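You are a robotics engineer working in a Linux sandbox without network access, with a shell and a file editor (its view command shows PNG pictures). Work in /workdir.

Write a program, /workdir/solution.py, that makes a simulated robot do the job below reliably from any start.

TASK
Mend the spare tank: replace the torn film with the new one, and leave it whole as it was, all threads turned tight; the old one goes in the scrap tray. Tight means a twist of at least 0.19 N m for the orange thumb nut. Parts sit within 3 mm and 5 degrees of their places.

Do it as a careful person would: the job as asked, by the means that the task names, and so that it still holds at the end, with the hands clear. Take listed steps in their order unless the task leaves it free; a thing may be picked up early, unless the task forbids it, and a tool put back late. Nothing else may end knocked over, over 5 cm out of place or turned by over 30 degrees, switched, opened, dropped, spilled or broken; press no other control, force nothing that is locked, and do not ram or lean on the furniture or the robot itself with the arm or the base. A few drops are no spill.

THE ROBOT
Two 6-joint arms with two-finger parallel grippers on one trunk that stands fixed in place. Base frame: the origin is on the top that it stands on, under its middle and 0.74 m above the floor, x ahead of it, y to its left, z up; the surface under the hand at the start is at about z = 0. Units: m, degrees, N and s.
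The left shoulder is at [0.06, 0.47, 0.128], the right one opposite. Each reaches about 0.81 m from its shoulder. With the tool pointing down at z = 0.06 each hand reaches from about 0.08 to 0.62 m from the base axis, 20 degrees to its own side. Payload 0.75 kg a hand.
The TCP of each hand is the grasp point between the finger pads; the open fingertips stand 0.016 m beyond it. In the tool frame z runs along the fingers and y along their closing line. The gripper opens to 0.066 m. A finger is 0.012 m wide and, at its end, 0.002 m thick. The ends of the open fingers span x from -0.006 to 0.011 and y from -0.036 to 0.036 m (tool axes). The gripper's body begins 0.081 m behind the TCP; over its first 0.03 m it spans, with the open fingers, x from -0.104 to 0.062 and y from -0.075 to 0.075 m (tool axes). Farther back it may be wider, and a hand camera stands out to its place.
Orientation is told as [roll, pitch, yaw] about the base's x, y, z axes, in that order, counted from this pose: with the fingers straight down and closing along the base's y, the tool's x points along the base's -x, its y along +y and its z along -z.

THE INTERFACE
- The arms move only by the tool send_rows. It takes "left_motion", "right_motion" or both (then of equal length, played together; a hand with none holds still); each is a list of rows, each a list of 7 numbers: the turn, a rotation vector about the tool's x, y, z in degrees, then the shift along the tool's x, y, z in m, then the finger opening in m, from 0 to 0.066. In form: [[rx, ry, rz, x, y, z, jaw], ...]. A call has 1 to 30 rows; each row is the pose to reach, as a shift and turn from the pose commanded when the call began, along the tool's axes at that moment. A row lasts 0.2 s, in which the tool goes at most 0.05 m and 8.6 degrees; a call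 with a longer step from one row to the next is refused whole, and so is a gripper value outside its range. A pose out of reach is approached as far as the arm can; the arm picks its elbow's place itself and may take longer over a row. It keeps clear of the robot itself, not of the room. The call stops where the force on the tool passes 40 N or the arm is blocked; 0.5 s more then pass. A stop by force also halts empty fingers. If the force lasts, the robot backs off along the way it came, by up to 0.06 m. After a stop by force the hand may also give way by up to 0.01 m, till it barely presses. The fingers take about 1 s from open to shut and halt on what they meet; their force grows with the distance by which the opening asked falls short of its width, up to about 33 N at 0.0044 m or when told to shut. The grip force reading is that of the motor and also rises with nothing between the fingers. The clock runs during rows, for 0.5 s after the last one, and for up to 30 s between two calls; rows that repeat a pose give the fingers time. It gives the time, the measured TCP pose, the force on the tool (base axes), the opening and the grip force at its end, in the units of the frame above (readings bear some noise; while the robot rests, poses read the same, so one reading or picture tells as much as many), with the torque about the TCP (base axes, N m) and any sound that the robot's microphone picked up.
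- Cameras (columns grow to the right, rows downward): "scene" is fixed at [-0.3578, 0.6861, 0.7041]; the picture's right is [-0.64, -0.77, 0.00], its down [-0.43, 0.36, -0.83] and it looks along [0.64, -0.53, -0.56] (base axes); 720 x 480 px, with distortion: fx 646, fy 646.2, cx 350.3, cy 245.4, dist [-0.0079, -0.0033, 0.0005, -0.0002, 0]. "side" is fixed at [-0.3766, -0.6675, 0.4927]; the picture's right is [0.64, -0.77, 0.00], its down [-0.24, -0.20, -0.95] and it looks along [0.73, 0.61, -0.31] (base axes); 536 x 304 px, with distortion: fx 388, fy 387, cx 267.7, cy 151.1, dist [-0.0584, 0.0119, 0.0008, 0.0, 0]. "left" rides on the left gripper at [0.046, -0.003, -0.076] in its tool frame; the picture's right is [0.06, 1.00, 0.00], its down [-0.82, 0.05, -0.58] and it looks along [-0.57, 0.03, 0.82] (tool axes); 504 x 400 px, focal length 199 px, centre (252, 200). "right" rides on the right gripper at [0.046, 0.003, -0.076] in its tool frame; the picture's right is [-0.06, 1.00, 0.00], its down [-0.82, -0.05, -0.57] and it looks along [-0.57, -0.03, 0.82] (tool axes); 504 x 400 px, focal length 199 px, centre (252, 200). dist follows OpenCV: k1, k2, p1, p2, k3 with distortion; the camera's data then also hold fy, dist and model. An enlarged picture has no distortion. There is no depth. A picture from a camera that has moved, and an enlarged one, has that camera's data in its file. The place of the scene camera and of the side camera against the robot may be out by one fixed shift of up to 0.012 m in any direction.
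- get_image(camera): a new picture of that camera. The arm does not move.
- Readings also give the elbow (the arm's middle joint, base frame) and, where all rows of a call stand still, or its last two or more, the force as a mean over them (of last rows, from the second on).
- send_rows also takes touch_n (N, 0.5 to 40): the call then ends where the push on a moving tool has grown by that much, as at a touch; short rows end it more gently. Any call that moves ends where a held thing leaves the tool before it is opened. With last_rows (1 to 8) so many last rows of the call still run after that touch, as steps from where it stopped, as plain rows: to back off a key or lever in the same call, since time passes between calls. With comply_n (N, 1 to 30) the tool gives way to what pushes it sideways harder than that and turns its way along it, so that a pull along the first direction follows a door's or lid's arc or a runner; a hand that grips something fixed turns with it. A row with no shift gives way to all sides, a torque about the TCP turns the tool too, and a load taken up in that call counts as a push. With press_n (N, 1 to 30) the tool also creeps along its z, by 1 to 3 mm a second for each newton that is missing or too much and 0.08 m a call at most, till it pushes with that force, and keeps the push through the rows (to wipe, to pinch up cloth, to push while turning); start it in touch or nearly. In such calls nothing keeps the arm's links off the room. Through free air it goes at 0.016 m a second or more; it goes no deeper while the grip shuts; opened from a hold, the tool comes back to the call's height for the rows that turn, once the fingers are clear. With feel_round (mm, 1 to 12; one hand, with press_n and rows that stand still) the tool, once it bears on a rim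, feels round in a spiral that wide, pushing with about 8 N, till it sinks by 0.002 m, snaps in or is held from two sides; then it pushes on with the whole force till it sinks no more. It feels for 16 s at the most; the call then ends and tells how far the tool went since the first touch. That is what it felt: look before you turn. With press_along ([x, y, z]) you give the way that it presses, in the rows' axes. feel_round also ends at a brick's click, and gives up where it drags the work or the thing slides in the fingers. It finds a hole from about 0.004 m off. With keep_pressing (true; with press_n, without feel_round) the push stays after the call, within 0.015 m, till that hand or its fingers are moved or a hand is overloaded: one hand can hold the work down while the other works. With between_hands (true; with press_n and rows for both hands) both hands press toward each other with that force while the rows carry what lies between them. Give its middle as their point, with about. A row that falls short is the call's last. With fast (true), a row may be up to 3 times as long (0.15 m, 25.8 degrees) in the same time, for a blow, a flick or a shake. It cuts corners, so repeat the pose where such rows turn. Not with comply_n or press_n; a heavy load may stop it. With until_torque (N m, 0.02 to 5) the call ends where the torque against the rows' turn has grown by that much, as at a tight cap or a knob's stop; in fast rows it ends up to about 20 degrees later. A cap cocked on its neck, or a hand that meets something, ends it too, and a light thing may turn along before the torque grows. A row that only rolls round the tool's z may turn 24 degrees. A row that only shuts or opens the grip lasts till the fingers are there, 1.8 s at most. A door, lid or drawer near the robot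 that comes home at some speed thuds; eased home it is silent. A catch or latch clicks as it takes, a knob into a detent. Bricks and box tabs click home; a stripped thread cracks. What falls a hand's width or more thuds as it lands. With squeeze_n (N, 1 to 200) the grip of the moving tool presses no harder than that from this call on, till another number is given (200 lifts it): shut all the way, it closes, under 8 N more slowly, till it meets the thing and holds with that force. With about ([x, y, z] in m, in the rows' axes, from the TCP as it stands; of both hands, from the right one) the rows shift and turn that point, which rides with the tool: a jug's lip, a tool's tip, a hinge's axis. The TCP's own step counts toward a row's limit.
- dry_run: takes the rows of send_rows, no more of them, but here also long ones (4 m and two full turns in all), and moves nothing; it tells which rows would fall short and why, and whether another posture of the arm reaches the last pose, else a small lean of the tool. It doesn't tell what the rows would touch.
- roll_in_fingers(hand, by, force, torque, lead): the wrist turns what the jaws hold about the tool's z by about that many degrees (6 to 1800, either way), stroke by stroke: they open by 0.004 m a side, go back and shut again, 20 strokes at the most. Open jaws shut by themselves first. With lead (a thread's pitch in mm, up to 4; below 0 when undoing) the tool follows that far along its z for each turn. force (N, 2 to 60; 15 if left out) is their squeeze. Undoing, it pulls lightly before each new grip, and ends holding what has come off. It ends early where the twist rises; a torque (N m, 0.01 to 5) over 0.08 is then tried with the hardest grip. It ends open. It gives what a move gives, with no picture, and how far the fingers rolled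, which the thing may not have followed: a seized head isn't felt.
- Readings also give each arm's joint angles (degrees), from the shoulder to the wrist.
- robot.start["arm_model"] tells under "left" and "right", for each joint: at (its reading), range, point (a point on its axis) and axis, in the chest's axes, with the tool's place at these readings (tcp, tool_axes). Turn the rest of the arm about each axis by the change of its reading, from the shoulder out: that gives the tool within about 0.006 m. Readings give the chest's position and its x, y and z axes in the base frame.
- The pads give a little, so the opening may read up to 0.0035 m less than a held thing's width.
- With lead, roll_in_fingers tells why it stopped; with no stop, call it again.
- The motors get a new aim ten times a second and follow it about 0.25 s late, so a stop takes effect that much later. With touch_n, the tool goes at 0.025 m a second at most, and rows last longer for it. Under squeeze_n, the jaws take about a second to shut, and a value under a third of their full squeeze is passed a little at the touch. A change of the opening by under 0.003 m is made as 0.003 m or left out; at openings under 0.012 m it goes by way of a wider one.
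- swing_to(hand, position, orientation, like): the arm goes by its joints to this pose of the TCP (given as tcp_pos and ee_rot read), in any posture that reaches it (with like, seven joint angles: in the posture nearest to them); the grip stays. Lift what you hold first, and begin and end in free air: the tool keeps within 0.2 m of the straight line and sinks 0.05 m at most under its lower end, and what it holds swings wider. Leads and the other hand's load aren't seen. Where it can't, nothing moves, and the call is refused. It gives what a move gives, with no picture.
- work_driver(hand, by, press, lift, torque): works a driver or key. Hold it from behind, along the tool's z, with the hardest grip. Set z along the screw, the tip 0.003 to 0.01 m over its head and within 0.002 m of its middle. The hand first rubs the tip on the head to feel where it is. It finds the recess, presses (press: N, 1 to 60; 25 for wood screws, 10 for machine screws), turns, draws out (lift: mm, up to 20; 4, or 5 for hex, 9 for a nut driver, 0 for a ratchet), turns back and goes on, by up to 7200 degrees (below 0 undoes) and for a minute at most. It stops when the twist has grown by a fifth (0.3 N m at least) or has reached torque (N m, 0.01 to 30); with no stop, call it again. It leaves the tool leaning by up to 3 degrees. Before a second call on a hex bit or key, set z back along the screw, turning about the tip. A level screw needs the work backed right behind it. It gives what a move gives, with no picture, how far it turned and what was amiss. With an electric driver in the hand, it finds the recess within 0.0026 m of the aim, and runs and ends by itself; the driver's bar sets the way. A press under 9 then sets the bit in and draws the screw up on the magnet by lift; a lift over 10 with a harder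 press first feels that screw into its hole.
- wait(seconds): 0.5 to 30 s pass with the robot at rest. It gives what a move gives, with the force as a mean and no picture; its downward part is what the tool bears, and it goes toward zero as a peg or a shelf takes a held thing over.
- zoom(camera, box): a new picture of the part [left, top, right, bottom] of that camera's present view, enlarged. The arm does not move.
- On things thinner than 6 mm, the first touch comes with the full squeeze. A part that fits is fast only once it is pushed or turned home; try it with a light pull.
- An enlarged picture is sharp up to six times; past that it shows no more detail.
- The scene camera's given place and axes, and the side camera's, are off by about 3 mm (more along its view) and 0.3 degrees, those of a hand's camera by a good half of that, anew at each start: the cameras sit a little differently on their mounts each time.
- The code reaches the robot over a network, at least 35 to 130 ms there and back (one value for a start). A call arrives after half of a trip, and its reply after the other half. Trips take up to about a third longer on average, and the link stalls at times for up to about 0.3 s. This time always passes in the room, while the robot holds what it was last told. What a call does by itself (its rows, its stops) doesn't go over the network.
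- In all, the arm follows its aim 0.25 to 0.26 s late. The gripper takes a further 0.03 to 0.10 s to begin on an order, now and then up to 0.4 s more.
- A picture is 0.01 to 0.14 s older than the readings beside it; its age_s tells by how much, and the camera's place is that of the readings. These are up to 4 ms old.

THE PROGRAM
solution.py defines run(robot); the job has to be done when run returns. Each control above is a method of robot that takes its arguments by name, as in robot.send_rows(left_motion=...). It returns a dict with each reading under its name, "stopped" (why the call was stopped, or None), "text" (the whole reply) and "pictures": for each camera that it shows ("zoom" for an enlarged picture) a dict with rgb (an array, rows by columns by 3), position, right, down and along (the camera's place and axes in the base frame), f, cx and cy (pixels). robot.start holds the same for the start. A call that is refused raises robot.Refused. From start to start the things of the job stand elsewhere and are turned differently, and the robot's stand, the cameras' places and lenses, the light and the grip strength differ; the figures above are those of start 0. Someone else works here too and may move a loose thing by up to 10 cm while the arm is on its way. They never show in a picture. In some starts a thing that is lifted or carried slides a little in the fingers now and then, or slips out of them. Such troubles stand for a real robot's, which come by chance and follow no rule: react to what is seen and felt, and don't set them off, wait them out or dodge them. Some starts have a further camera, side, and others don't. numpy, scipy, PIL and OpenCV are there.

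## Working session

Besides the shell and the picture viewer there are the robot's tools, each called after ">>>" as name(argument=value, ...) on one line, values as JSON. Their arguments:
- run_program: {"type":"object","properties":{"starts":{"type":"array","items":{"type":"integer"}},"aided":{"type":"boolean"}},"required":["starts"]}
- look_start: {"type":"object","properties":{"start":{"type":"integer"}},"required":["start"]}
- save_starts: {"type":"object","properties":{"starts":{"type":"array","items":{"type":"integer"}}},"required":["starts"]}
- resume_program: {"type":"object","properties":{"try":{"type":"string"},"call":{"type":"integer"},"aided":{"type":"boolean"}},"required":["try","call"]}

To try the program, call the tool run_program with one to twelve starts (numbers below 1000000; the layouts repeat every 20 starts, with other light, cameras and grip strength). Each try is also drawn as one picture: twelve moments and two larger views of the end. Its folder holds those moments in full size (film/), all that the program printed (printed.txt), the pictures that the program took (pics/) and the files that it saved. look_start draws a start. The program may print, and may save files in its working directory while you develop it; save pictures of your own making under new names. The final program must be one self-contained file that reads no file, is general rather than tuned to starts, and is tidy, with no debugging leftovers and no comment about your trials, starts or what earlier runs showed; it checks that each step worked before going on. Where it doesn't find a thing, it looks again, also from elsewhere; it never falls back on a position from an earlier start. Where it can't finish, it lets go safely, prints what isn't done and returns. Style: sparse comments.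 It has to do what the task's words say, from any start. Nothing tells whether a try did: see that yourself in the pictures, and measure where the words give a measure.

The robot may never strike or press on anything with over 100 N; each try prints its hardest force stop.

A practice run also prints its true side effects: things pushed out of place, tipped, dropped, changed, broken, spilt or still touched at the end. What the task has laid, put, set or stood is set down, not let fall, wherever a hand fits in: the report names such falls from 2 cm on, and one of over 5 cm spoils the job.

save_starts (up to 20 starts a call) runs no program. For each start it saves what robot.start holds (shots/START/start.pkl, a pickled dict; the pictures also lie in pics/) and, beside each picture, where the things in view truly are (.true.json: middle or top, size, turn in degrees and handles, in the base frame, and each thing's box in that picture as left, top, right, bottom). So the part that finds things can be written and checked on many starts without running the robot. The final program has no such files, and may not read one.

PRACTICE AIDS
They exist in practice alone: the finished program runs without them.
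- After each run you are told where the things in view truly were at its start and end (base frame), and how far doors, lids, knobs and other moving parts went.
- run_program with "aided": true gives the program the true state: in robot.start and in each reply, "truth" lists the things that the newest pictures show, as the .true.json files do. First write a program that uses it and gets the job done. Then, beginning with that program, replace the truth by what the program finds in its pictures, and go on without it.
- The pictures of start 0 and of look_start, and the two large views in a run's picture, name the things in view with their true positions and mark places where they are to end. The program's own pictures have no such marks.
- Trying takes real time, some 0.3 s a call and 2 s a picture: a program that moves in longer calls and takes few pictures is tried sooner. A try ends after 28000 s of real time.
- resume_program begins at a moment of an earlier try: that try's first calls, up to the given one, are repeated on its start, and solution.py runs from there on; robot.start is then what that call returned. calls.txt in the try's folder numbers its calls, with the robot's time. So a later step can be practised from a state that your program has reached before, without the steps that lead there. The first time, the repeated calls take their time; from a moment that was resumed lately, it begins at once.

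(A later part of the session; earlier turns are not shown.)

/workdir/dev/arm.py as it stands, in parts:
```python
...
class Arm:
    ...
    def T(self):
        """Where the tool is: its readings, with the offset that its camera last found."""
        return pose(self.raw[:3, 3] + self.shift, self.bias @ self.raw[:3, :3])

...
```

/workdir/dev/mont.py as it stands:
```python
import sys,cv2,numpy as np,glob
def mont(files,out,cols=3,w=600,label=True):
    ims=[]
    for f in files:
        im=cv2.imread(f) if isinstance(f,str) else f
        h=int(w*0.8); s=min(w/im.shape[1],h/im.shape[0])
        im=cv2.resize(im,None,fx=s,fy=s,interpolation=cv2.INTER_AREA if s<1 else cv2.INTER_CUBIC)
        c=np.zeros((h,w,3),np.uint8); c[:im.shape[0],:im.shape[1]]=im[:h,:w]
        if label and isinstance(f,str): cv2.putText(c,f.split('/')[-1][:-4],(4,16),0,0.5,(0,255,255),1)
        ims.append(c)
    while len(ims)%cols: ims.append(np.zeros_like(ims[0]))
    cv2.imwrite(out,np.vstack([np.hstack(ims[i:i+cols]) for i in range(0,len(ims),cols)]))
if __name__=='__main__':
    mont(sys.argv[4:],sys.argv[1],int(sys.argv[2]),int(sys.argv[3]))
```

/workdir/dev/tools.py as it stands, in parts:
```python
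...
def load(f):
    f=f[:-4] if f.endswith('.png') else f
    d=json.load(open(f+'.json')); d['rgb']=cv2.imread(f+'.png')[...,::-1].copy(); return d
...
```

>>> resume_program(try="007_start0", call=152, aided=true)

```text
start 0: the program ran to its end; ended at 577 s after 125 calls; force stops 0; side effects: vr scrap was pushed out of place; vr film is still touched; picture: runs/008_start0/film.png
truly, at the start (base frame, m): new film middle [0.47, -0.322, 0.01], turned 95.0 degrees; red gasket middle [0.24, 0.06, 0.021], turned -90.0 degrees; black tank rim middle [0.24, 0.06, 0.025], turned -90.0 degrees; orange thumb nut middle [0.191, 0.136, 0.042], turned -90.0 degrees; orange thumb nut middle [0.192, -0.015, 0.042], turned -90.0 degrees; orange thumb nut middle [0.288, 0.136, 0.042], turned -90.0 degrees; orange thumb nut middle [0.289, -0.015, 0.042], turned -90.0 degrees; torn film middle [0.24, 0.06, 0.018], turned -90.0 degrees; scrap top [0.365, 0.43, 0.004], turned -90.0 degrees; leaflet middle [0.449, 0.053, 0.133], turned -87.0 degrees; steel bottom plate middle [0.24, 0.06, 0.024], turned -90.0 degrees; wooden rest middle [0.35, -0.28, 0.004], turned -90.0 degrees; scrap tray middle [0.365, 0.43, 0.015], turned -90.0 degrees
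truly, at the end (base frame, m): new film middle [0.24, 0.063, 0.079], turned 89.0 degrees; red gasket middle [-0.042, 0.22, 0.029], turned -90.0 degrees; black tank rim middle [-0.036, 0.22, 0.01], turned -89.0 degrees; orange thumb nut middle [0.168, 0.221, 0.008], turned 28.0 degrees; orange thumb nut middle [0.097, -0.116, 0.008], turned -34.0 degrees; orange thumb nut middle [0.237, 0.219, 0.008], turned 27.0 degrees; orange thumb nut middle [0.167, -0.117, 0.008], turned -97.0 degrees; torn film middle [0.384, 0.62, 0.014], turned -95.0 degrees; scrap top [0.385, 0.624, 0.004], turned -95.0 degrees; steel bottom plate middle [0.239, 0.061, 0.024], turned -90.0 degrees; leaflet middle [0.429, 0.275, 0.133], turned -97.0 degrees; wooden rest middle [0.35, -0.28, 0.004], turned -90.0 degrees; scrap tray middle [0.385, 0.624, 0.015], turned -95.0 degrees
```

```bash
cd /workdir/runs/008_start0; awk -F'[][ ]' '$2>=153' log.txt | cut -c1-210 ; ls pics/*.png | tr '\n' ' '
```

```text
[153 432s] send l 17  [190.9  91.2  86.8] [0.4, 1.0, -89.9] F [-0.9, 2.7, 0.2] Tz 0.04 op 29.7 0.1  
[154 433s] send l 3  [192.   90.2  89.3] [0.0, 0.4, -90.2] F [1.0, -2.5, 0.0] Tz 0.0 op 29.7 0.0  
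[155 433s] fit f015_0155 loc<run<run pose (246.1 64.4 0.8 | 1.02 -0.74 2.96) n 478 share 0.51 sd [0.09 0.07 0.16 0.12 0.19 0.06]
[155 433s] bias [-1.0405  0.7144 -2.9649] [-3.5821 -0.0099 -0.6013]
[156 435s] send l 3  [196.4  90.5  65.8] [0.8, 1.1, -87.2] F [-0.2, -0.6, 1.3] Tz -0.04 op 29.7 0.0  
[157 436s] send l 3  [196.3  90.2  64.4] [0.8, 0.9, -87.0] F [0.1, -0.5, 0.4] Tz -0.05 op 29.7 0.0  
[158 438s] send l 3  [194.8  89.7  63.3] [0.6, 1.1, -87.0] F [0.0, 2.4, -0.4] Tz -0.03 op 29.7 0.1  
[159 439s] send l 3  [194.8  89.5  65.6] [0.8, 0.7, -87.0] F [0.7, -1.4, -1.0] Tz -0.02 op 29.7 0.0  
[160 440s] send l 3  [194.9  89.3  64.2] [0.8, 0.8, -87.0] F [-1.2, 1.7, 0.3] Tz 0.04 op 29.7 0.0  
[161 440s] fit f016_0161 loc<run<run pose (239.8 59.5 0.4 | -0.44 -0.09 -0.19) n 447 share 0.57 sd [0.1  0.07 0.14 0.12 0.2  0.06]
[161 440s] bias [-0.6048  0.8156 -2.7735] [-3.3904 -0.1707 -0.7445]
[162 442s] send l 3  [195.5  89.7  39.6] [0.8, 0.7, -87.1] F [0.4, -1.6, 1.1] Tz 0.0 op 29.7 0.2  
[163 443s] send l 3  [195.5  90.7  39.3] [0.7, 0.9, -87.2] F [0.5, -1.0, -1.3] Tz 0.02 op 29.7 0.0  
[164 444s] send l 3  [195.   90.7  40.3] [0.8, 0.8, -87.2] F [1.3, -3.0, -0.9] Tz 0.0 op 29.7 0.0  
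[165 446s] send l 3  [194.1  89.6  41. ] [1.0, 0.5, -87.2] F [0.9, -2.1, -1.4] Tz -0.01 op 29.7 0.0  
[166 447s] send l 3  [193.   89.8  38.6] [0.6, 0.6, -87.2] F [-1.0, 0.7, 0.8] Tz 0.04 op 29.7 0.1  
[167 447s] fit f017_0167 loc<run<run pose (239.8 60.1 -0.3 | 0.35 0.19 0.01) n 336 share 0.54 sd [0.09 0.09 0.11 0.13 0.17 0.07]
[167 447s] bias [-0.9459  0.6192 -2.7906] [-3.3297 -0.0326 -0.8031]
[167 447s] at (-50.3 29.8 37.8 | -0.04 -0.33 -89.99)
[168 449s] send l 2  [194.1  90.2  38.5] [0.5, 0.6, -87.2] F [0.1, -0.1, 1.9] Tz 0.05 op 14.6 33.2  
[169 449s] at (-49.2 30.2 37.7 | -0.14 -0.33 -89.99)
[170 450s] send l 4  [193.7  91.6  43.1] [0.4, 1.1, -87.3] F [0.8, -2.7, -6.2] Tz 0.0 op 14.6 33.1  
[170 450s] TRUTH black tank rim [([0.239, 0.061, 0.028], -90.0, 1)]
[170 450s] TRUTH steel bottom plate [([0.24, 0.061, 0.024], -90.0, 0)]
[171 452s] send l 6  [194.2  91.2  55.4] [0.3, 1.1, -87.3] F [0.2, -1.8, -3.4] Tz 0.0 op 14.6 33.7  
[171 452s] TRUTH black tank rim [([0.24, 0.061, 0.039], -90.0, 3)]
[171 452s] TRUTH steel bottom plate [([0.24, 0.061, 0.024], -90.0, 0)]
[172 454s] send l 5  [193.7  91.   66.1] [0.3, 1.1, -87.0] F [1.4, -0.9, -6.0] Tz -0.05 op 14.6 32.9  
[172 454s] TRUTH black tank rim [([0.239, 0.061, 0.049], -90.0, 3)]
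[172 454s] TRUTH steel bottom plate [([0.24, 0.061, 0.024], -90.0, 0)]
[173 455s] send l 5  [193.7  90.8  77.8] [0.5, 0.7, -87.1] F [0.6, 0.4, -4.6] Tz 0.05 op 14.6 32.8  
[173 455s] TRUTH black tank rim [([0.239, 0.061, 0.061], -90.0, 3)]
[173 455s] TRUTH steel bottom plate [([0.239, 0.061, 0.024], -90.0, 0)]
[174 457s] send l 4  [192.6  91.6  87.3] [0.4, 0.6, -87.4] F [-0.8, -0.3, -4.7] Tz -0.02 op 14.6 32.7  
[174 457s] TRUTH black tank rim [([0.238, 0.061, 0.071], -90.0, 3)]
[174 457s] TRUTH steel bottom plate [([0.239, 0.061, 0.024], -90.0, 0)]
[177 460s] send l 11  [-84.3 249.9  90.1] [1.6, 0.2, -87.3] F [0.7, 1.0, -3.3] Tz -0.04 op 14.6 33.3  
[178 461s] send l 3  [-81.3 248.1  37.1] [1.3, 0.9, -86.8] F [0.2, 0.3, -2.5] Tz 0.02 op 14.6 33.1  
[178 461s] TRUTH black tank rim [([-0.037, 0.221, 0.02], -89.0, 4)]
[179 464s] send l 14 {'touch_n': 4} [-81.1 247.9  24.6] [1.5, 0.5, -87.1] F [-0.4, -1.3, -1.9] Tz -0.04 op 14.6 33.2 stopped in row 8 (left hand): the force on the tool changed by as much as was asked; the comm
[180 465s] send l 2  [-80.4 249.   24.2] [1.7, 0.8, -87.1] F [0.0, -0.3, 0.6] Tz -0.01 op 29.7 0.0  
[181 466s] send l 3  [-84.7 249.7  95. ] [0.0, 0.6, -87.4] F [-0.1, -0.1, -1.4] Tz 0.03 op 29.7 0.0  
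[182 466s] TRUTH black tank rim [([-0.036, 0.22, 0.01], -90.0, 0)]
[183 467s] send l 3  [-83.5 264.3  44.4] [0.8, 1.1, -86.8] F [-0.8, -0.4, 1.7] Tz 0.01 op 65.5 0.0  
[186 469s] send l 3  [-83.6 250.6  90.5] [0.8, 0.8, -86.9] F [-0.4, 0.5, -1.1] Tz 0.01 op 65.5 0.0  
[187 472s] send l 11  [173.3  62.4  81.7] [-0.3, 1.8, -87.1] F [-0.2, 2.7, -1.0] Tz 0.01 op 29.7 0.0  
[188 473s] send l 3  [176.9  58.8  89.4] [0.0, 1.2, -87.3] F [-1.4, 0.2, -0.9] Tz 0.04 op 29.7 0.0  
[189 474s] send l 3  [177.6  57.7  89.2] [0.4, 0.9, -87.4] F [1.2, -3.6, 0.7] Tz -0.06 op 29.7 0.0  
[190 476s] send l 3  [177.1  58.9  90.3] [0.5, 0.8, -87.4] F [1.1, -2.7, 0.6] Tz -0.03 op 29.7 0.0  
[191 476s] fit f018_0191 loc<run<run pose (239.8 61.5 -0.7 | -0.18 -0.18 0.43) n 574 share 0.62 sd [0.13 0.06 0.24 0.22 0.23 0.09]
[191 476s] bias [-0.7681  0.8118 -3.2195] [-2.8805 -1.3208  0.0612]
[192 477s] send l 3  [175.7  61.6  57.5] [0.7, 1.0, -86.9] F [-0.2, -0.5, 1.3] Tz -0.03 op 29.7 0.2  
[193 478s] send l 3  [176.1  62.2  56.9] [0.7, 1.1, -86.8] F [-0.4, -2.6, 0.3] Tz -0.02 op 29.7 0.0  
[194 480s] send l 3  [177.8  61.1  58.5] [0.8, 0.7, -86.8] F [-0.2, -0.1, -0.8] Tz 0.03 op 29.7 0.1  
[195 480s] fit f019_0195 loc<run<run pose (238.7 59.9 1.0 | -0.15 0.29 -0.36) n 472 share 0.68 sd [0.12 0.06 0.19 0.18 0.18 0.09]
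[195 480s] bias [-0.6123  0.5265 -2.8595] [-1.8203 -1.7464 -1.268 ]
[196 481s] send l 3  [175.9  61.3  34.6] [0.5, 0.6, -87.1] F [0.1, -0.1, 1.0] Tz 0.01 op 29.7 0.2  
[197 481s] fit f020_0197 loc<run<run pose (241.4 57.5 -2.3 | -0.42 -1.87 -0.11) n 238 share 0.53 sd [0.12 0.19 0.17 0.23 0.21 0.1 ]
[197 481s] bias [-0.242   2.4072 -2.73  ] [-2.021   0.3107  3.2077]
[197 481s] at (-66.1 1.6 37.8 | -1.91 0.42 -89.85)
[198 483s] send l 2  [175.7  61.5  34. ] [0.5, 0.5, -87.6] F [0.9, -0.4, 5.5] Tz 0.05 op 11.8 32.8  
[199 483s] at (-66.3 1.8 37.2 | -1.91 0.30 -90.35)
[200 485s] send l 4  [175.8  61.4  41.9] [0.5, 0.7, -87.4] F [3.2, -0.8, -3.8] Tz -0.01 op 11.8 33.3  
[200 485s] TRUTH red gasket [([0.238, 0.062, 0.029], -90.0, 0)]
[200 485s] TRUTH steel bottom plate [([0.239, 0.061, 0.024], -90.0, 0)]
[201 486s] send l 5  [176.2  60.8  53.8] [0.6, 0.3, -87.8] F [1.7, -1.3, -2.5] Tz 0.15 op 11.8 33.2  
[201 486s] TRUTH red gasket [([0.239, 0.06, 0.041], -90.0, 0)]
[201 486s] TRUTH steel bottom plate [([0.239, 0.061, 0.024], -90.0, 0)]
[202 488s] send l 4  [176.1  61.4  63.5] [0.6, 0.5, -87.5] F [1.8, 0.6, -2.1] Tz 0.04 op 11.8 33.1  
[202 488s] TRUTH red gasket [([0.238, 0.061, 0.05], -90.0, 0)]
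[202 488s] TRUTH steel bottom plate [([0.239, 0.061, 0.024], -90.0, 0)]
[203 489s] send l 4  [176.3  61.8  70.9] [0.5, 0.6, -87.6] F [2.8, -3.3, -4.7] Tz 0.0 op 11.8 32.6  
[203 489s] TRUTH red gasket [([0.239, 0.062, 0.057], -90.0, 1)]
[203 489s] TRUTH steel bottom plate [([0.239, 0.061, 0.024], -90.0, 0)]
[204 491s] send l 5  [175.5  61.3  84.8] [0.2, 0.5, -87.5] F [0.7, 0.1, -1.7] Tz -0.04 op 11.8 33.5  
[204 491s] TRUTH red gasket [([0.238, 0.061, 0.071], -90.0, 1)]
[204 491s] TRUTH steel bottom plate [([0.239, 0.061, 0.024], -90.0, 0)]
[207 494s] send l 11  [-102.   218.4   91.9] [2.6, -1.0, -87.5] F [-0.1, 1.8, -1.2] Tz -0.05 op 11.8 33.5  
[208 495s] send l 3  [-103.6  218.4   52.3] [2.4, -0.3, -87.4] F [-0.6, -0.3, 0.5] Tz 0.06 op 11.8 33.0  
[208 495s] TRUTH red gasket [([-0.042, 0.221, 0.04], -90.0, 1)]
[209 497s] send l 15 {'touch_n': 4} [-103.6  217.3   42.8] [2.2, -0.5, -87.3] F [-0.4, -1.1, 0.9] Tz -0.03 op 11.8 32.7 stopped in row 8 (left hand): the force on the tool changed by as much as was asked; the c
[210 499s] send l 2  [-103.5  217.5   42.8] [2.2, -0.4, -87.3] F [-0.4, 0.4, 0.4] Tz 0.0 op 30.0 0.1  
[211 500s] send l 3  [-105.9  219.5   91.2] [1.9, -0.6, -87.8] F [0.5, 0.4, -2.3] Tz 0.05 op 30.0 0.2  
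[212 500s] TRUTH red gasket [([-0.042, 0.22, 0.029], -90.0, 0)]
[213 501s] send l 3  [-87.5 261.7  59.6] [2.1, -0.1, -87.4] F [-0.9, -1.3, -0.7] Tz 0.01 op 65.8 0.1  
[216 503s] send l 3  [-102.6  222.1   84.1] [2.7, 0.5, -87.5] F [1.1, 2.4, -0.4] Tz -0.02 op 65.8 0.0  
[217 507s] send l 17  [235.1 151.   80.2] [0.9, -0.4, 2.4] F [-1.4, 1.7, 0.2] Tz -0.03 op 30.0 0.0  
[218 508s] send l 3  [240.4 151.3  87.1] [0.1, -1.9, 3.0] F [1.3, -2.2, -0.1] Tz 0.0 op 30.0 0.0  
[219 508s] fit f021_0219 loc<run<run pose (237.4 64.0 3.0 | 1.26 1.86 0.14) n 916 share 0.82 sd [0.05 0.08 0.25 0.18 0.22 0.04]
[219 508s] bias [-1.454   0.5113 -2.8778] [-2.0208 -1.7695 -1.7457]
[220 510s] send l 3  [240.6 153.5  56.1] [1.4, -0.1, 3.1] F [-0.4, -1.1, 1.9] Tz 0.02 op 30.0 0.1  
[221 511s] send l 3  [241.1 154.3  56.1] [1.4, -0.1, 3.1] F [-0.4, -1.1, -0.4] Tz 0.03 op 30.0 0.0  
[222 512s] send l 3  [242.  154.5  57.1] [1.4, -0.7, 3.0] F [1.6, -0.3, -1.0] Tz -0.02 op 30.0 0.0  
[223 512s] fit f022_0223 loc<run<run pose (239.2 60.3 -0.0 | -1.13 2.77 -0.17) n 551 share 0.78 sd [0.13 0.1  0.26 0.3  0.6  0.06]
[223 512s] bias [-0.26   -2.2327 -2.7677] [-4.1665 -3.2141  0.0299]
[224 514s] send l 3  [243.2 154.7  28.7] [0.7, 2.2, 2.7] F [1.1, -0.1, 0.5] Tz 0.02 op 30.0 0.1  
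[225 515s] send l 3  [244.7 155.4  29.8] [0.2, 2.5, 2.5] F [1.0, -1.6, 0.2] Tz 0.03 op 30.0 0.1  
[226 516s] send l 3  [244.1 155.5  30.4] [0.2, 2.5, 2.5] F [2.0, -1.8, 0.0] Tz -0.04 op 30.0 0.1  
[227 517s] send l 3  [243.2 156.   30.3] [0.5, 2.3, 2.6] F [0.4, -0.6, -1.4] Tz -0.02 op 30.0 0.1  
[228 518s] send l 3  [244.  156.3  28.7] [0.5, 2.4, 3.0] F [-0.5, -0.8, 0.9] Tz -0.05 op 30.0 0.1  
[229 518s] fit f023_0229 loc<run<run pose (238.6 59.0 8.4 | -6.91 -0.26 -0.41) n 319 share 0.73 sd [0.13 0.09 1.76 1.06 0.75 0.09]
[229 518s] bias [ 6.6481 -1.8331 -2.4775] [-3.3174 -5.3813  2.7836]
[229 518s] at (0.7 90.9 31.5 | 7.09 0.35 0.68)
[230 520s] send l 2  [244.  155.3  28.1] [0.5, 2.4, 3.2] F [-0.8, -0.5, 0.4] Tz -0.04 op 12.0 33.2  
[231 520s] at (0.7 89.9 30.9 | 7.08 0.33 0.88)
[232 522s] send l 4  [244.8 155.2  38.1] [0.3, 2.3, 3.4] F [-0.2, -1.0, -2.6] Tz -0.05 op 12.0 33.1  
[232 522s] TRUTH torn film [([0.239, 0.062, 0.029], -90.0, 0)]
[232 522s] TRUTH steel bottom plate [([0.239, 0.061, 0.024], -90.0, 0)]
[233 523s] send l 4  [244.9 155.5  47.8] [0.4, 2.1, 3.3] F [0.6, 0.2, -1.7] Tz -0.02 op 12.0 32.5  
[233 523s] TRUTH torn film [([0.239, 0.062, 0.038], -90.0, 0)]
[233 523s] TRUTH steel bottom plate [([0.239, 0.061, 0.024], -90.0, 0)]
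[234 525s] send l 4  [244.2 155.3  57.7] [0.5, 2.3, 3.1] F [0.9, -0.1, -2.1] Tz 0.05 op 12.0 33.2  
[234 525s] TRUTH torn film [([0.238, 0.062, 0.048], -90.0, 0)]
[234 525s] TRUTH steel bottom plate [([0.239, 0.061, 0.024], -90.0, 0)]
[235 526s] send l 4  [244.2 155.4  67.2] [0.4, 2.3, 3.4] F [1.4, -0.4, -2.2] Tz -0.03 op 12.0 33.1  
[235 526s] TRUTH torn film [([0.239, 0.061, 0.057], -90.0, 0)]
[235 526s] TRUTH steel bottom plate [([0.239, 0.061, 0.024], -90.0, 0)]
[236 528s] send l 4  [243.7 155.8  77. ] [0.3, 2.3, 3.1] F [0.8, 0.1, -3.3] Tz 0.01 op 12.0 33.1  
[236 528s] TRUTH torn film [([0.238, 0.062, 0.068], -90.0, 0)]
[236 528s] TRUTH steel bottom plate [([0.239, 0.061, 0.024], -90.0, 0)]
[239 531s] send l 14  [360.8 525.7  74.3] [-6.4, 4.6, 2.7] F [-1.8, 1.0, -0.6] Tz 0.04 op 12.0 33.2  
[240 533s] send l 3  [367.9 527.7  35.1] [-6.8, 2.4, 2.1] F [1.9, -0.1, 0.5] Tz -0.01 op 12.0 33.3  
[240 533s] TRUTH torn film [([0.364, 0.435, 0.037], -91.0, 8)]
[241 535s] send l 14 {'touch_n': 4} [366.7 527.5  25.5] [-6.8, 2.6, 2.3] F [-0.6, 0.1, -0.4] Tz 0.01 op 12.0 33.3 stopped in row 7 (left hand): the force on the tool changed by as much as was asked; the command
[242 536s] send l 2  [365.9 527.1  25.6] [-6.9, 2.8, 2.3] F [-0.2, -0.1, 0.1] Tz 0.01 op 30.0 0.0  
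[243 537s] send l 3  [368.7 527.7  91. ] [-6.6, 1.5, 2.3] F [-1.0, -0.4, -1.1] Tz -0.04 op 30.0 0.0  
[244 537s] TRUTH torn film [([0.364, 0.431, 0.014], -90.0, 0)]
[245 542s] send l 17  [245.8 111.8 106.3] [-1.1, -4.5, -87.0] F [-1.4, 2.8, -0.7] Tz 0.04 op 66.1 0.0  
[247 543s] send l 3  [199.5 125.7  72.5] [-1.2, -6.3, -87.8] F [1.3, -3.0, -1.0] Tz -0.04 op 66.1 0.0  
[250 547s] send l 17  [198.3 302.7 201.2] [-7.6, 1.2, 1.8] F [-0.4, -0.7, -1.3] Tz -0.07 op 66.1 0.0  
[254 552s] send r 18  [ 468.1 -323.7  132.1] [1.5, -1.0, 94.6] F [-2.8, -1.2, 0.5] Tz -0.02 op 65.5 0.1  
[255 552s] fit f024_0255 loc<run<run pose (469.0 -322.5 -0.4 | 1.13 0.62 3.56) n 1136 share 0.90 sd [0.08 0.08 0.21 0.26 0.44 0.07]
[255 552s] bias [-1.0781 -0.6975  1.4459] [-0.6075  2.9723  0.4148]
[256 554s] send r 4  [ 426.8 -370.7   45.5] [0.8, -1.5, 94.4] F [2.2, 0.5, -1.4] Tz -0.02 op 65.5 0.1  
[259 558s] send r 17  [ 477.4 -416.3   64.1] [1.3, 0.9, 3.9] F [-2.4, -1.0, 0.3] Tz 0.05 op 29.4 0.0  
[260 558s] fit f025_0260 loc<run<run pose (469.3 -319.9 0.7 | -0.48 0.96 4.76) n 611 share 0.95 sd [0.04 0.1  0.27 0.19 0.38 0.05]
[260 558s] bias [-0.5327 -1.6234  1.6715] [-0.5074  0.3113 -1.1098]
[261 560s] send r 5  [ 478.8 -412.1   23.8] [1.0, 1.4, 3.2] F [0.0, 0.4, 0.3] Tz 0.01 op 29.4 0.1  
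[262 561s] send r 3  [ 476.8 -413.7   20.9] [0.6, 2.1, 3.4] F [-0.3, 0.9, 0.8] Tz -0.03 op 29.4 0.0  
[263 562s] send r 3  [ 479.7 -413.5   23. ] [0.6, 1.7, 3.4] F [-0.3, 0.4, -2.6] Tz -0.04 op 29.4 0.1  
[264 564s] send r 3  [ 479.2 -413.7   24.2] [0.9, 1.4, 3.2] F [3.3, 2.1, -0.5] Tz 0.01 op 29.4 0.0  
[265 565s] send r 3  [ 478.7 -416.1   22.3] [0.6, 1.6, 3.4] F [-0.3, 0.0, -0.1] Tz 0.02 op 29.4 0.0  
[266 565s] fit f026_0266 loc<run<run pose (469.9 -321.5 0.1 | 0.52 -0.81 4.88) n 353 share 0.99 sd [0.06 0.09 0.67 0.55 0.38 0.08]
[266 565s] bias [-1.1046 -0.8517  1.7963] [ 0.0221  0.0753 -0.3285]
[267 567s] send r 2  [ 478.7 -416.1   22.1] [0.6, 1.5, 3.4] F [0.2, -0.6, 3.7] Tz -0.02 op 11.8 33.1  
[269 568s] send r 3  [ 477.5 -415.1   89.3] [1.1, 1.2, 2.9] F [0.2, -1.2, -2.4] Tz 0.1 op 11.8 33.0  
[270 568s] TRUTH new film [([0.47, -0.323, 0.079], 94.0, 1)]
[271 572s] send r 16  [243.5 -33.3  93.2] [1.4, -1.2, -1.7] F [-1.6, -4.1, -1.1] Tz 0.0 op 11.8 33.4  
[272 573s] send r 3  [243.8 -32.5  87.6] [0.9, -0.1, -2.0] F [-1.7, -2.7, -0.5] Tz 0.03 op 11.8 32.9  
[273 574s] send r 3  [243.1 -31.4  87.2] [1.2, 0.2, -2.0] F [1.1, 3.6, 0.0] Tz 0.0 op 11.8 32.7  
[274 576s] send r 3  [241.5 -32.   87.4] [1.1, 0.7, -2.0] F [1.6, 1.8, -0.2] Tz -0.03 op 11.8 33.0  
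[275 577s] send r 3  [241.  -32.3  86.9] [1.0, 0.7, -2.0] F [1.6, 2.0, -1.7] Tz 0.0 op 11.8 33.2  
[276 577s] TRUTH new film [([0.24, 0.063, 0.079], 89.0, 2)]
[277 577s] real time 137, cpu 7
pics/195_left.png pics/201_left.png pics/208_left.png pics/210_left.png pics/216_left.png pics/217_zoom.png pics/223_left.png pics/225_left.png pics/226_zoom.png pics/233_left.png pics/237_left.png pics/239_left.png pics/241_left.png pics/247_left.png pics/248_zoom.png pics/255_left.png pics/257_left.png pics/258_zoom.png pics/262_left.png pics/266_left.png pics/272_left.png pics/274_left.png pics/281_left.png pics/282_zoom.png pics/288_left.png pics/290_left.png pics/292_left.png pics/293_zoom.png pics/295_zoom.png pics/296_zoom.png pics/297_zoom.png pics/299_right.png pics/302_right.png pics/303_zoom.png pics/305_right.png pics/311_right.png pics/313_right.png pics/315_right.png pics/321_right.png pics/322_zoom.png 
```

View /workdir/runs/008_start0/film.png

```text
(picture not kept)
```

```bash
cd /workdir/runs/008_start0; python3 ../../dev/mont.py /tmp/m.png 4 500 pics/225_left.png pics/226_zoom.png pics/257_left.png pics/258_zoom.png pics/290_left.png pics/292_left.png pics/293_zoom.png pics/303_zoom.png pics/295_zoom.png pics/296_zoom.png pics/297_zoom.png pics/322_zoom.png; python3 ../../dev/mont.py /tmp/m2.png 4 500 pics/210_left.png pics/216_left.png pics/217_zoom.png pics/241_left.png pics/247_left.png pics/248_zoom.png pics/274_left.png pics/281_left.png pics/282_zoom.png pics/288_left.png pics/299_right.png pics/321_right.png
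```

```text
(no output)
```

View /tmp/m.png

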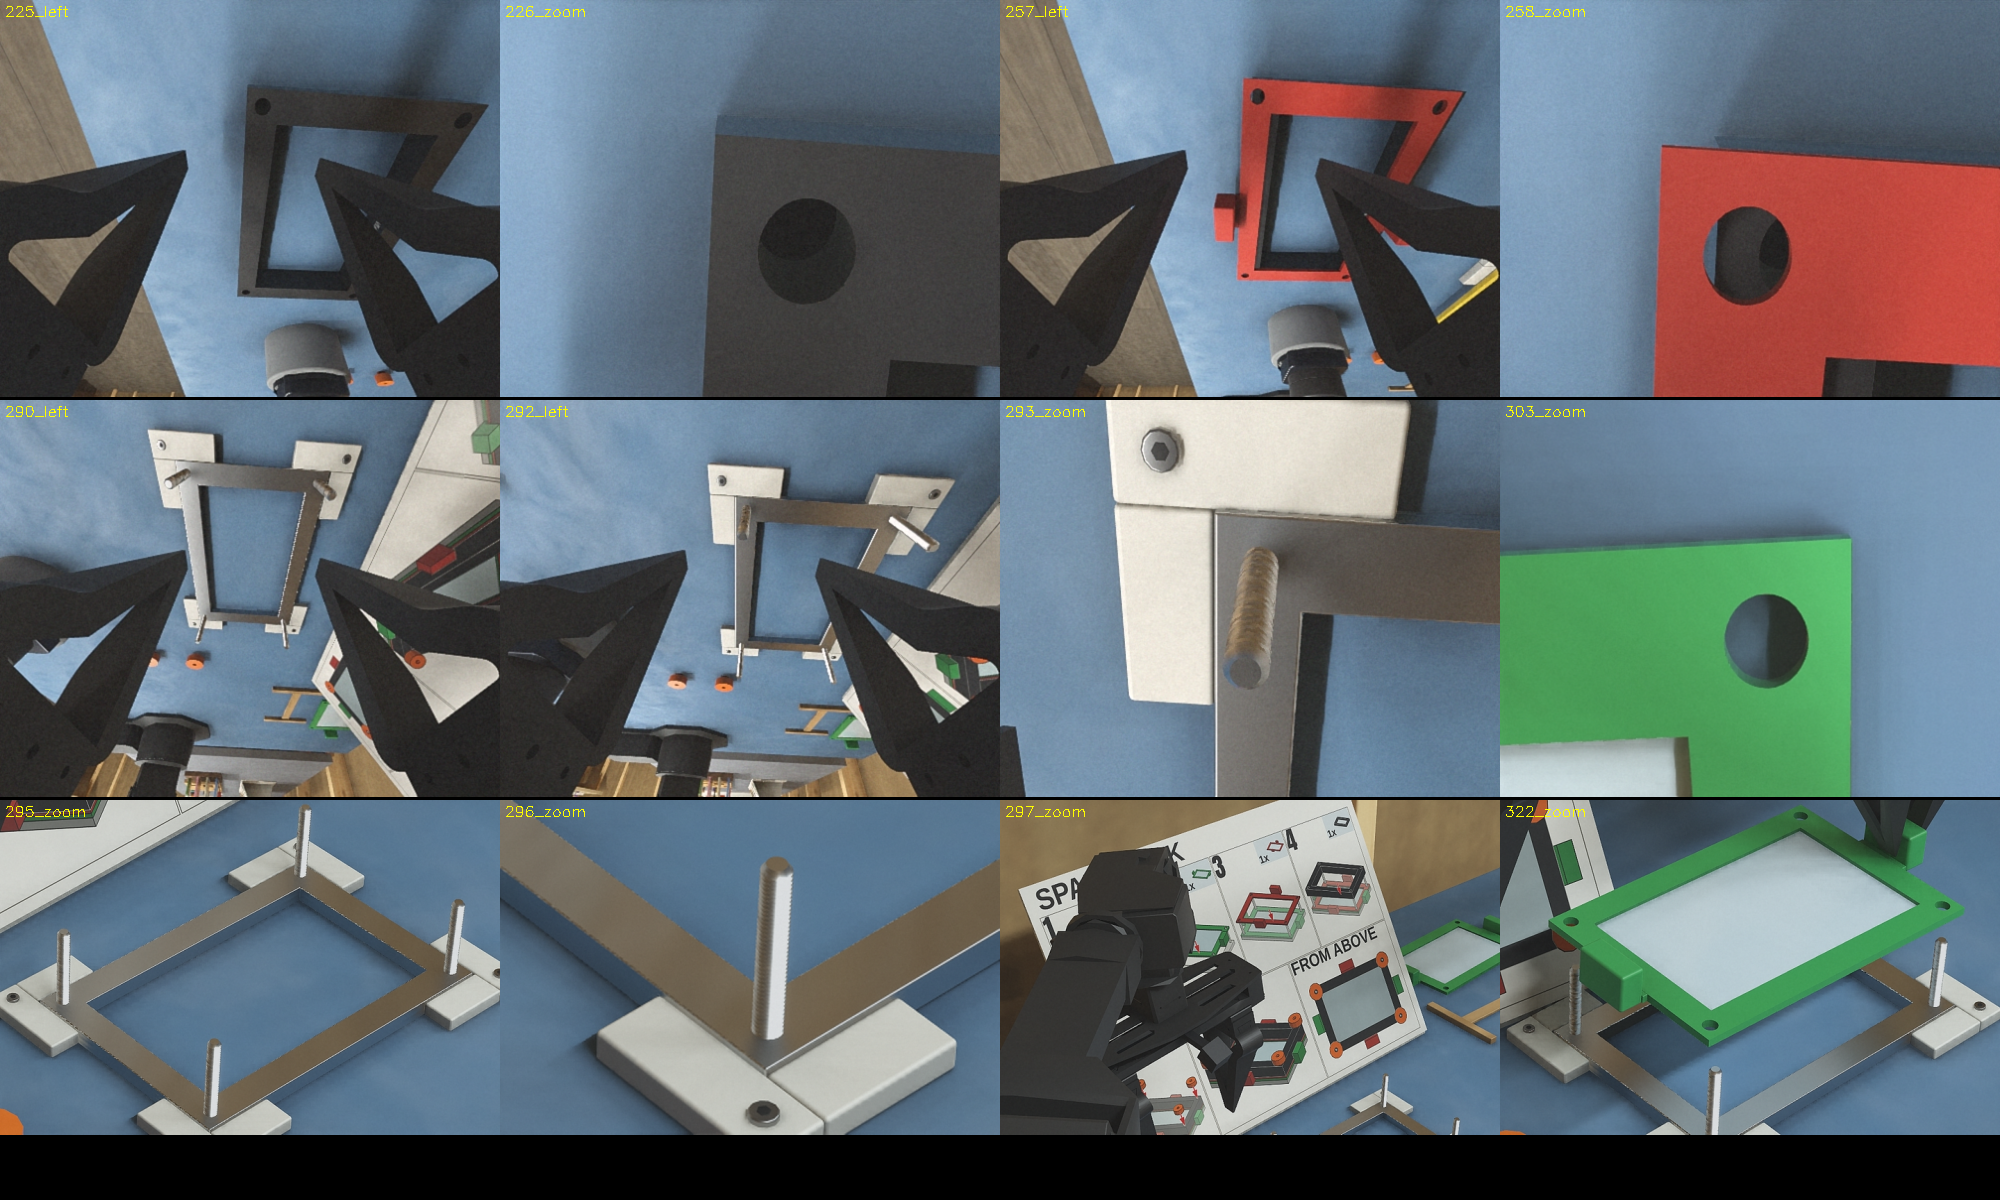

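View /tmp/m2.png

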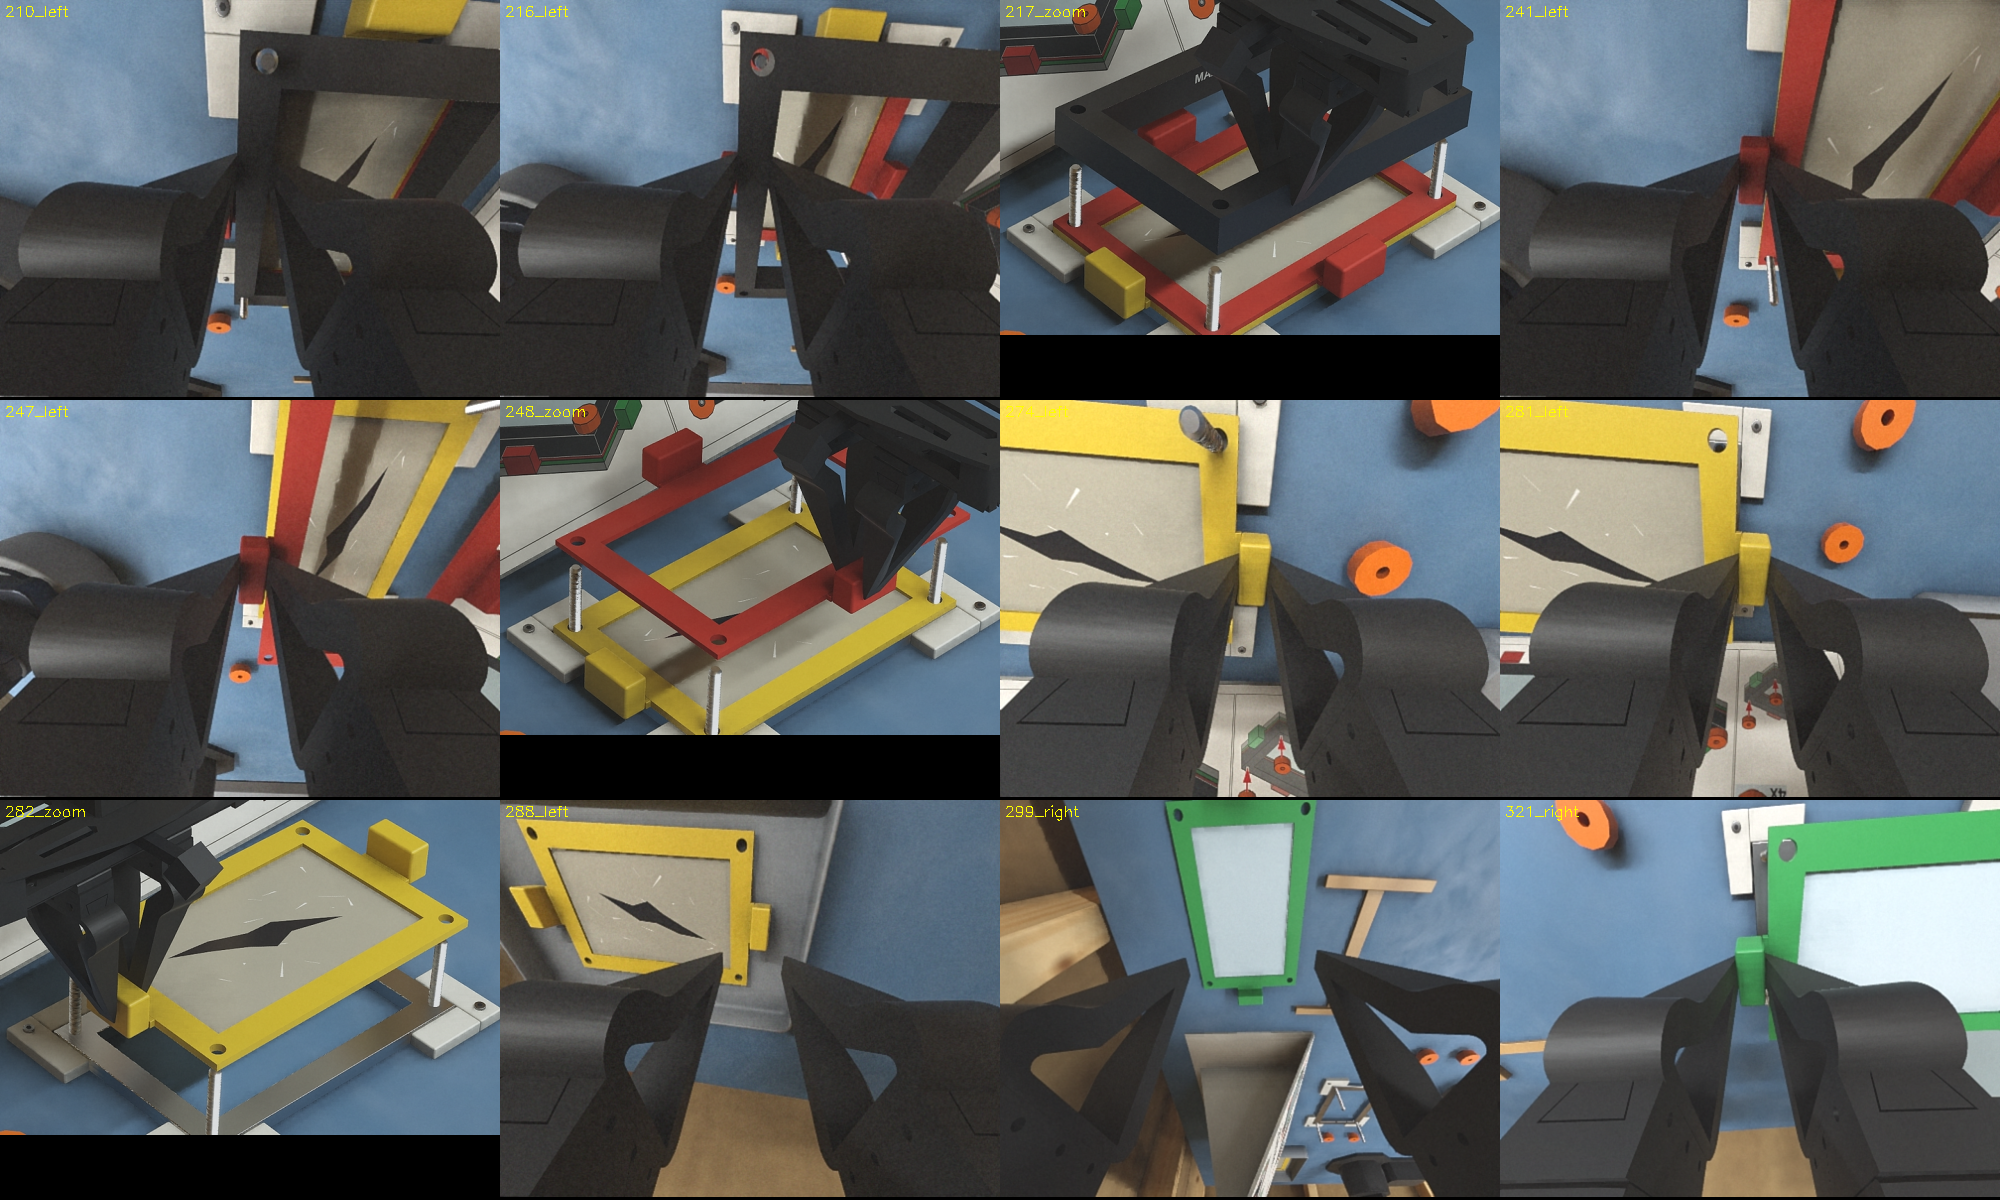

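```bash
cd /workdir; python3 - <<'E'
import cv2,numpy as np
ims=[]
for i in range(20):
    im=cv2.imread(f'shots/{i}/pics/000_scene.png'); im=cv2.resize(im,(480,320),interpolation=cv2.INTER_AREA); cv2.putText(im,str(i),(5,20),0,.7,(0,255,255),2); ims.append(im)
cv2.imwrite('/tmp/m.png',np.vstack([np.hstack(ims[i:i+4]) for i in range(0,20,4)]))
import pickle,json,glob
for i in range(20):
    s=pickle.load(open(f'shots/{i}/start.pkl','rb')); T={}
    for f in glob.glob(f'shots/{i}/pics/*.true.json'):
        d=json.load(open(f)); d=d if isinstance(d,list) else d.get('things',d)
        for t in d: T[t['name']]=t
    g=lambda n:(np.round(np.array(T[n]['centre'][:2])*1000).astype(int).tolist(),int(T[n]['yaw'])) if n in T else None
    print(i,np.round(s['pictures']['scene']['position'],2),'side' in s['pictures'],'tank',g('steel bottom plate')[0],'leaf',g('leaflet'),'film',g('new film'),T['new film']['centre'][2] if 'new film' in T else '','tray',g('scrap tray'),np.round(s['left_tcp_pos'],2),np.round(s['right_tcp_pos'],2))
E
cat dev/t4.py | head -70
```

```text
0 [-0.36  0.69  0.7 ] True tank [240, 60] leaf ([449, 53], -87) film ([470, -322], 95) 0.01 tray ([365, 430], -90) [0.31 0.16 0.24] [ 0.34 -0.11  0.21]
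1 [-0.09  0.    0.64] True tank [240, 10] leaf ([496, -11], -94) film ([369, -350], -167) 0.016 tray ([365, 380], -90) [0.33 0.12 0.21] [ 0.32 -0.15  0.21]
2 [-0.09  0.65  0.91] True tank [190, 110] leaf ([424, 82], -87) film ([195, -148], 61) 0.014 tray ([315, 480], -90) [0.33 0.34 0.3 ] [ 0.29 -0.    0.21]
3 [-0.34 -0.34  0.84] True tank [140, 10] leaf ([387, 1], -93) film ([84, -252], 10) 0.015 tray ([265, 380], -90) [0.32 0.16 0.28] [ 0.33 -0.13  0.21]
4 [-0.3  -0.79  0.69] True tank [140, 10] leaf ([379, -9], -94) film ([258, -429], 95) 0.017 tray ([265, 380], -90) [0.33 0.12 0.21] [ 0.32 -0.16  0.26]
5 [-0.55 -0.51  1.06] True tank [140, -40] leaf ([401, -53], -93) film ([51, -244], 167) 0.01 tray ([265, 330], -90) [0.35 0.03 0.21] [ 0.29 -0.2   0.29]
6 [-0.16 -0.57  0.68] True tank [140, 60] leaf ([393, 63], -93) film ([49, -204], 10) 0.01 tray ([265, 430], -90) [0.29 0.34 0.32] [ 0.29 -0.02  0.21]
7 [-0.39 -0.72  1.02] True tank [240, 110] leaf ([463, 113], -91) film ([287, -284], -75) 0.018 tray ([365, 480], -90) [0.28 0.22 0.32] [ 0.29 -0.01  0.21]
8 [-0.35 -0.43  0.9 ] True tank [140, 110] leaf ([383, 105], -90) film ([264, -312], -25) 0.015 tray ([265, 480], -90) [0.39 0.46 0.29] [ 0.29 -0.01  0.21]
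9 [-0.24 -0.43  0.8 ] True tank [140, 60] leaf ([354, 39], -89) film ([103, -219], -11) 0.01 tray ([265, 430], -90) [0.28 0.21 0.3 ] [ 0.29 -0.    0.21]
10 [-0.29 -0.71  1.11] True tank [240, 60] leaf ([444, 68], -91) film ([366, -274], 106) 0.018 tray ([365, 430], -90) [0.37 0.19 0.21] [ 0.34 -0.07  0.21]
11 [-0.15 -0.47  0.77] True tank [240, 60] leaf ([503, 60], -90) film ([144, -212], 172) 0.01 tray ([365, 430], -90) [0.35 0.23 0.21] [ 0.34 -0.09  0.21]
12 [-0.3   0.6   0.67] True tank [290, 10] leaf ([540, -19], -87) film ([227, -219], 7) 0.01 tray ([415, 380], -90) [0.38 0.17 0.21] [ 0.32 -0.15  0.21]
13 [-0.23 -0.77  1.03] True tank [290, 110] leaf ([550, 111], -92) film ([418, -238], 143) 0.018 tray ([415, 480], -90) [0.31 0.28 0.26] [ 0.35 -0.03  0.21]
14 [-0.29 -0.51  0.76] True tank [190, 60] leaf ([451, 64], -88) film ([152, -276], -38) 0.01 tray ([315, 430], -90) [0.33 0.26 0.25] [ 0.34 -0.07  0.21]
15 [-0.21 -0.38  0.96] True tank [190, 60] leaf ([397, 45], -97) film ([229, -330], -29) 0.016 tray ([315, 430], -90) [0.3  0.19 0.26] [ 0.33 -0.11  0.25]
16 [-0.29 -0.45  0.7 ] True tank [190, 60] leaf ([453, 60], -90) film ([207, -180], -118) 0.014 tray ([315, 430], -90) [0.32 0.27 0.26] [ 0.28 -0.03  0.21]
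17 [-0.3   0.73  0.65] True tank [290, 60] leaf ([529, 56], -86) film ([187, -276], -42) 0.01 tray ([415, 430], -90) [0.29 0.21 0.28] [ 0.34 -0.09  0.23]
18 [-0.31  0.69  0.75] True tank [190, 60] leaf ([424, 28], -88) film ([118, -207], -148) 0.01 tray ([315, 430], -90) [0.31 0.28 0.32] [ 0.35 -0.02  0.2 ]
19 [ 0.59 -0.64  0.76] True tank [340, 10] leaf ([602, 10], -92) film ([252, -320], -46) 0.01 tray ([465, 380], -90) [0.38 0.17 0.21] [ 0.33 -0.13  0.21]
from tools import *
import pickle
from scipy.optimize import least_squares
DOWN=np.diag([-1.,1,-1])
def toolview(pic,o,side):
    T=pose(o[side+'_tcp_pos'],turn(*o[side+'_ee_rot'])@DOWN)
    v=View(pic); v.eye=apply(inv(T),v.eye); v.axes=v.axes@T[:3,:3]; return v
log=pickle.load(open('runs/003_start0/log.pkl','rb'))
vs=[(toolview(e['pic'],e['o'],'right'),e['o']['right_opening'],e['tag']) for e in log if e['tag'] in('f','fz')]
v=vs[0][0]; print(v.eye,v.axes)
pts={}
for n,(u,r,d,w) in dict(A=(445,210,97,66),B=(441,236,101.5,66),C=(545,488,74,66),D=(490,555,60,30),E=(465,261,50,0),F=(535,257,29,0),G=(585,290,29,0),H=(700,490,29,0)).items():
    p=v.eye+v.rays(np.array([u,r])*.72-.5)*d/1000; p[1]-=w/2000; pts[n]=p; print(n,p)
def edgepts(v,w,Q,reach):
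    out=[]
    A,B,C,E=Q
    for s in(-1,1):
        for k,(a,b,t0,t1) in enumerate(((A,B,.15,.85),(B,C,.03,.6),(A,E,.03,.5))):
            t=np.linspace(t0,t1,30)[:,None]
            P=(a+(b-a)*t+[0,w/2,0])*[1,s,1]
            px=v.project(P); d=unit(px[-1]-px[0]); n=np.array([d[1],-d[0]])
            mid=v.project(((A+B)/2*.7+.15*(C+E)+[0,w/2,0])*[1,s,1])
            if n@(px[0]-mid)<0:n=-n
            ok=v.shows(px,5); P=P[ok]
            if len(P)<2: continue
            N=np.tile(n,(len(P),1))
            seen,q=find_edges(v,P,N,np.full(len(P),BLACK),np.zeros(len(P),int),reach)
            out.append((s,k,t[ok][q>.3],seen[q>.3],n))
    return out
def res(v,w,Q,M,ep):
    A,B,C,E=Q; r=[]
    for s,k,t,seen,n in ep:
        a,b=((A,B),(B,C),(A,E))[k]
        pa,pb=v.project(apply(M,(np.array([a,b])+[0,w/2,0])*[1,s,1])); d=unit(pb-pa)
        r.append((seen-pa)@np.array([d[1],-d[0]]))
    return np.concatenate(r)
Q0=np.array([pts[k] for k in 'ABCE']); x=np.zeros(18)
use=[(v,w) for v,w,t in vs if t=='fz' and w>0.01]
def unpack(x): return Q0+x[:12].reshape(4,3)/1000,pose(x[12:15]/1000,rotmat(x[15:]))
for reach in(14,6,3):
    Q,M=unpack(x)
    eps=[]
    for v,w in use:
        e0,a0=v.eye.copy(),v.axes.copy(); v.eye=apply(inv(M),e0); v.axes=a0@M[:3,:3]
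        eps.append(edgepts(v,w,Q,reach)); v.eye,v.axes=e0,a0
    f=lambda x:np.concatenate([res(v,w,*unpack(x),ep) for (v,w),ep in zip(use,eps)]+[x[:12]*.1,x[12:15]*[10,.1,10],x[15:]*[3,10,3]])
    r=least_squares(f,x,loss='soft_l1',f_scale=.3); x=r.x; print(np.median(abs(r.fun)),x.round(2))
Q,M=unpack(x); print(Q)
X=[]
for s in range(20):
    st=pickle.load(open(f'shots/{s}/start.pkl','rb'))
    for side in('left','right'):
        v=toolview(st['pictures'][side],st,side); y=np.zeros(6); w=st[side+'_opening']
        for reach in(8,4,2):
            M=pose(y[:3]/1000,rotmat(y[3:])); e0,a0=v.eye.copy(),v.axes.copy(); v.eye=apply(inv(M),e0); v.axes=a0@M[:3,:3]
            ep=edgepts(v,w,Q,reach); v.eye,v.axes=e0,a0
            r=least_squares(lambda y:np.r_[res(v,w,Q,pose(y[:3]/1000,rotmat(y[3:])),ep),y[:3]*.1,y[3:]*3],y,loss='cauchy',f_scale=.3); y=r.x
        X.append(y)
        if s<4: print(s,side,v.eye,y.round(2),np.median(abs(r.fun)).round(2))
X=np.array(X); print(X[0::2].mean(0),X[1::2].mean(0),X.mean(0),X.std(0),abs(X-X.mean(0)).max(0))
print(Q+X.mean(0)[:3]*[1e-3,0,1e-3])
```

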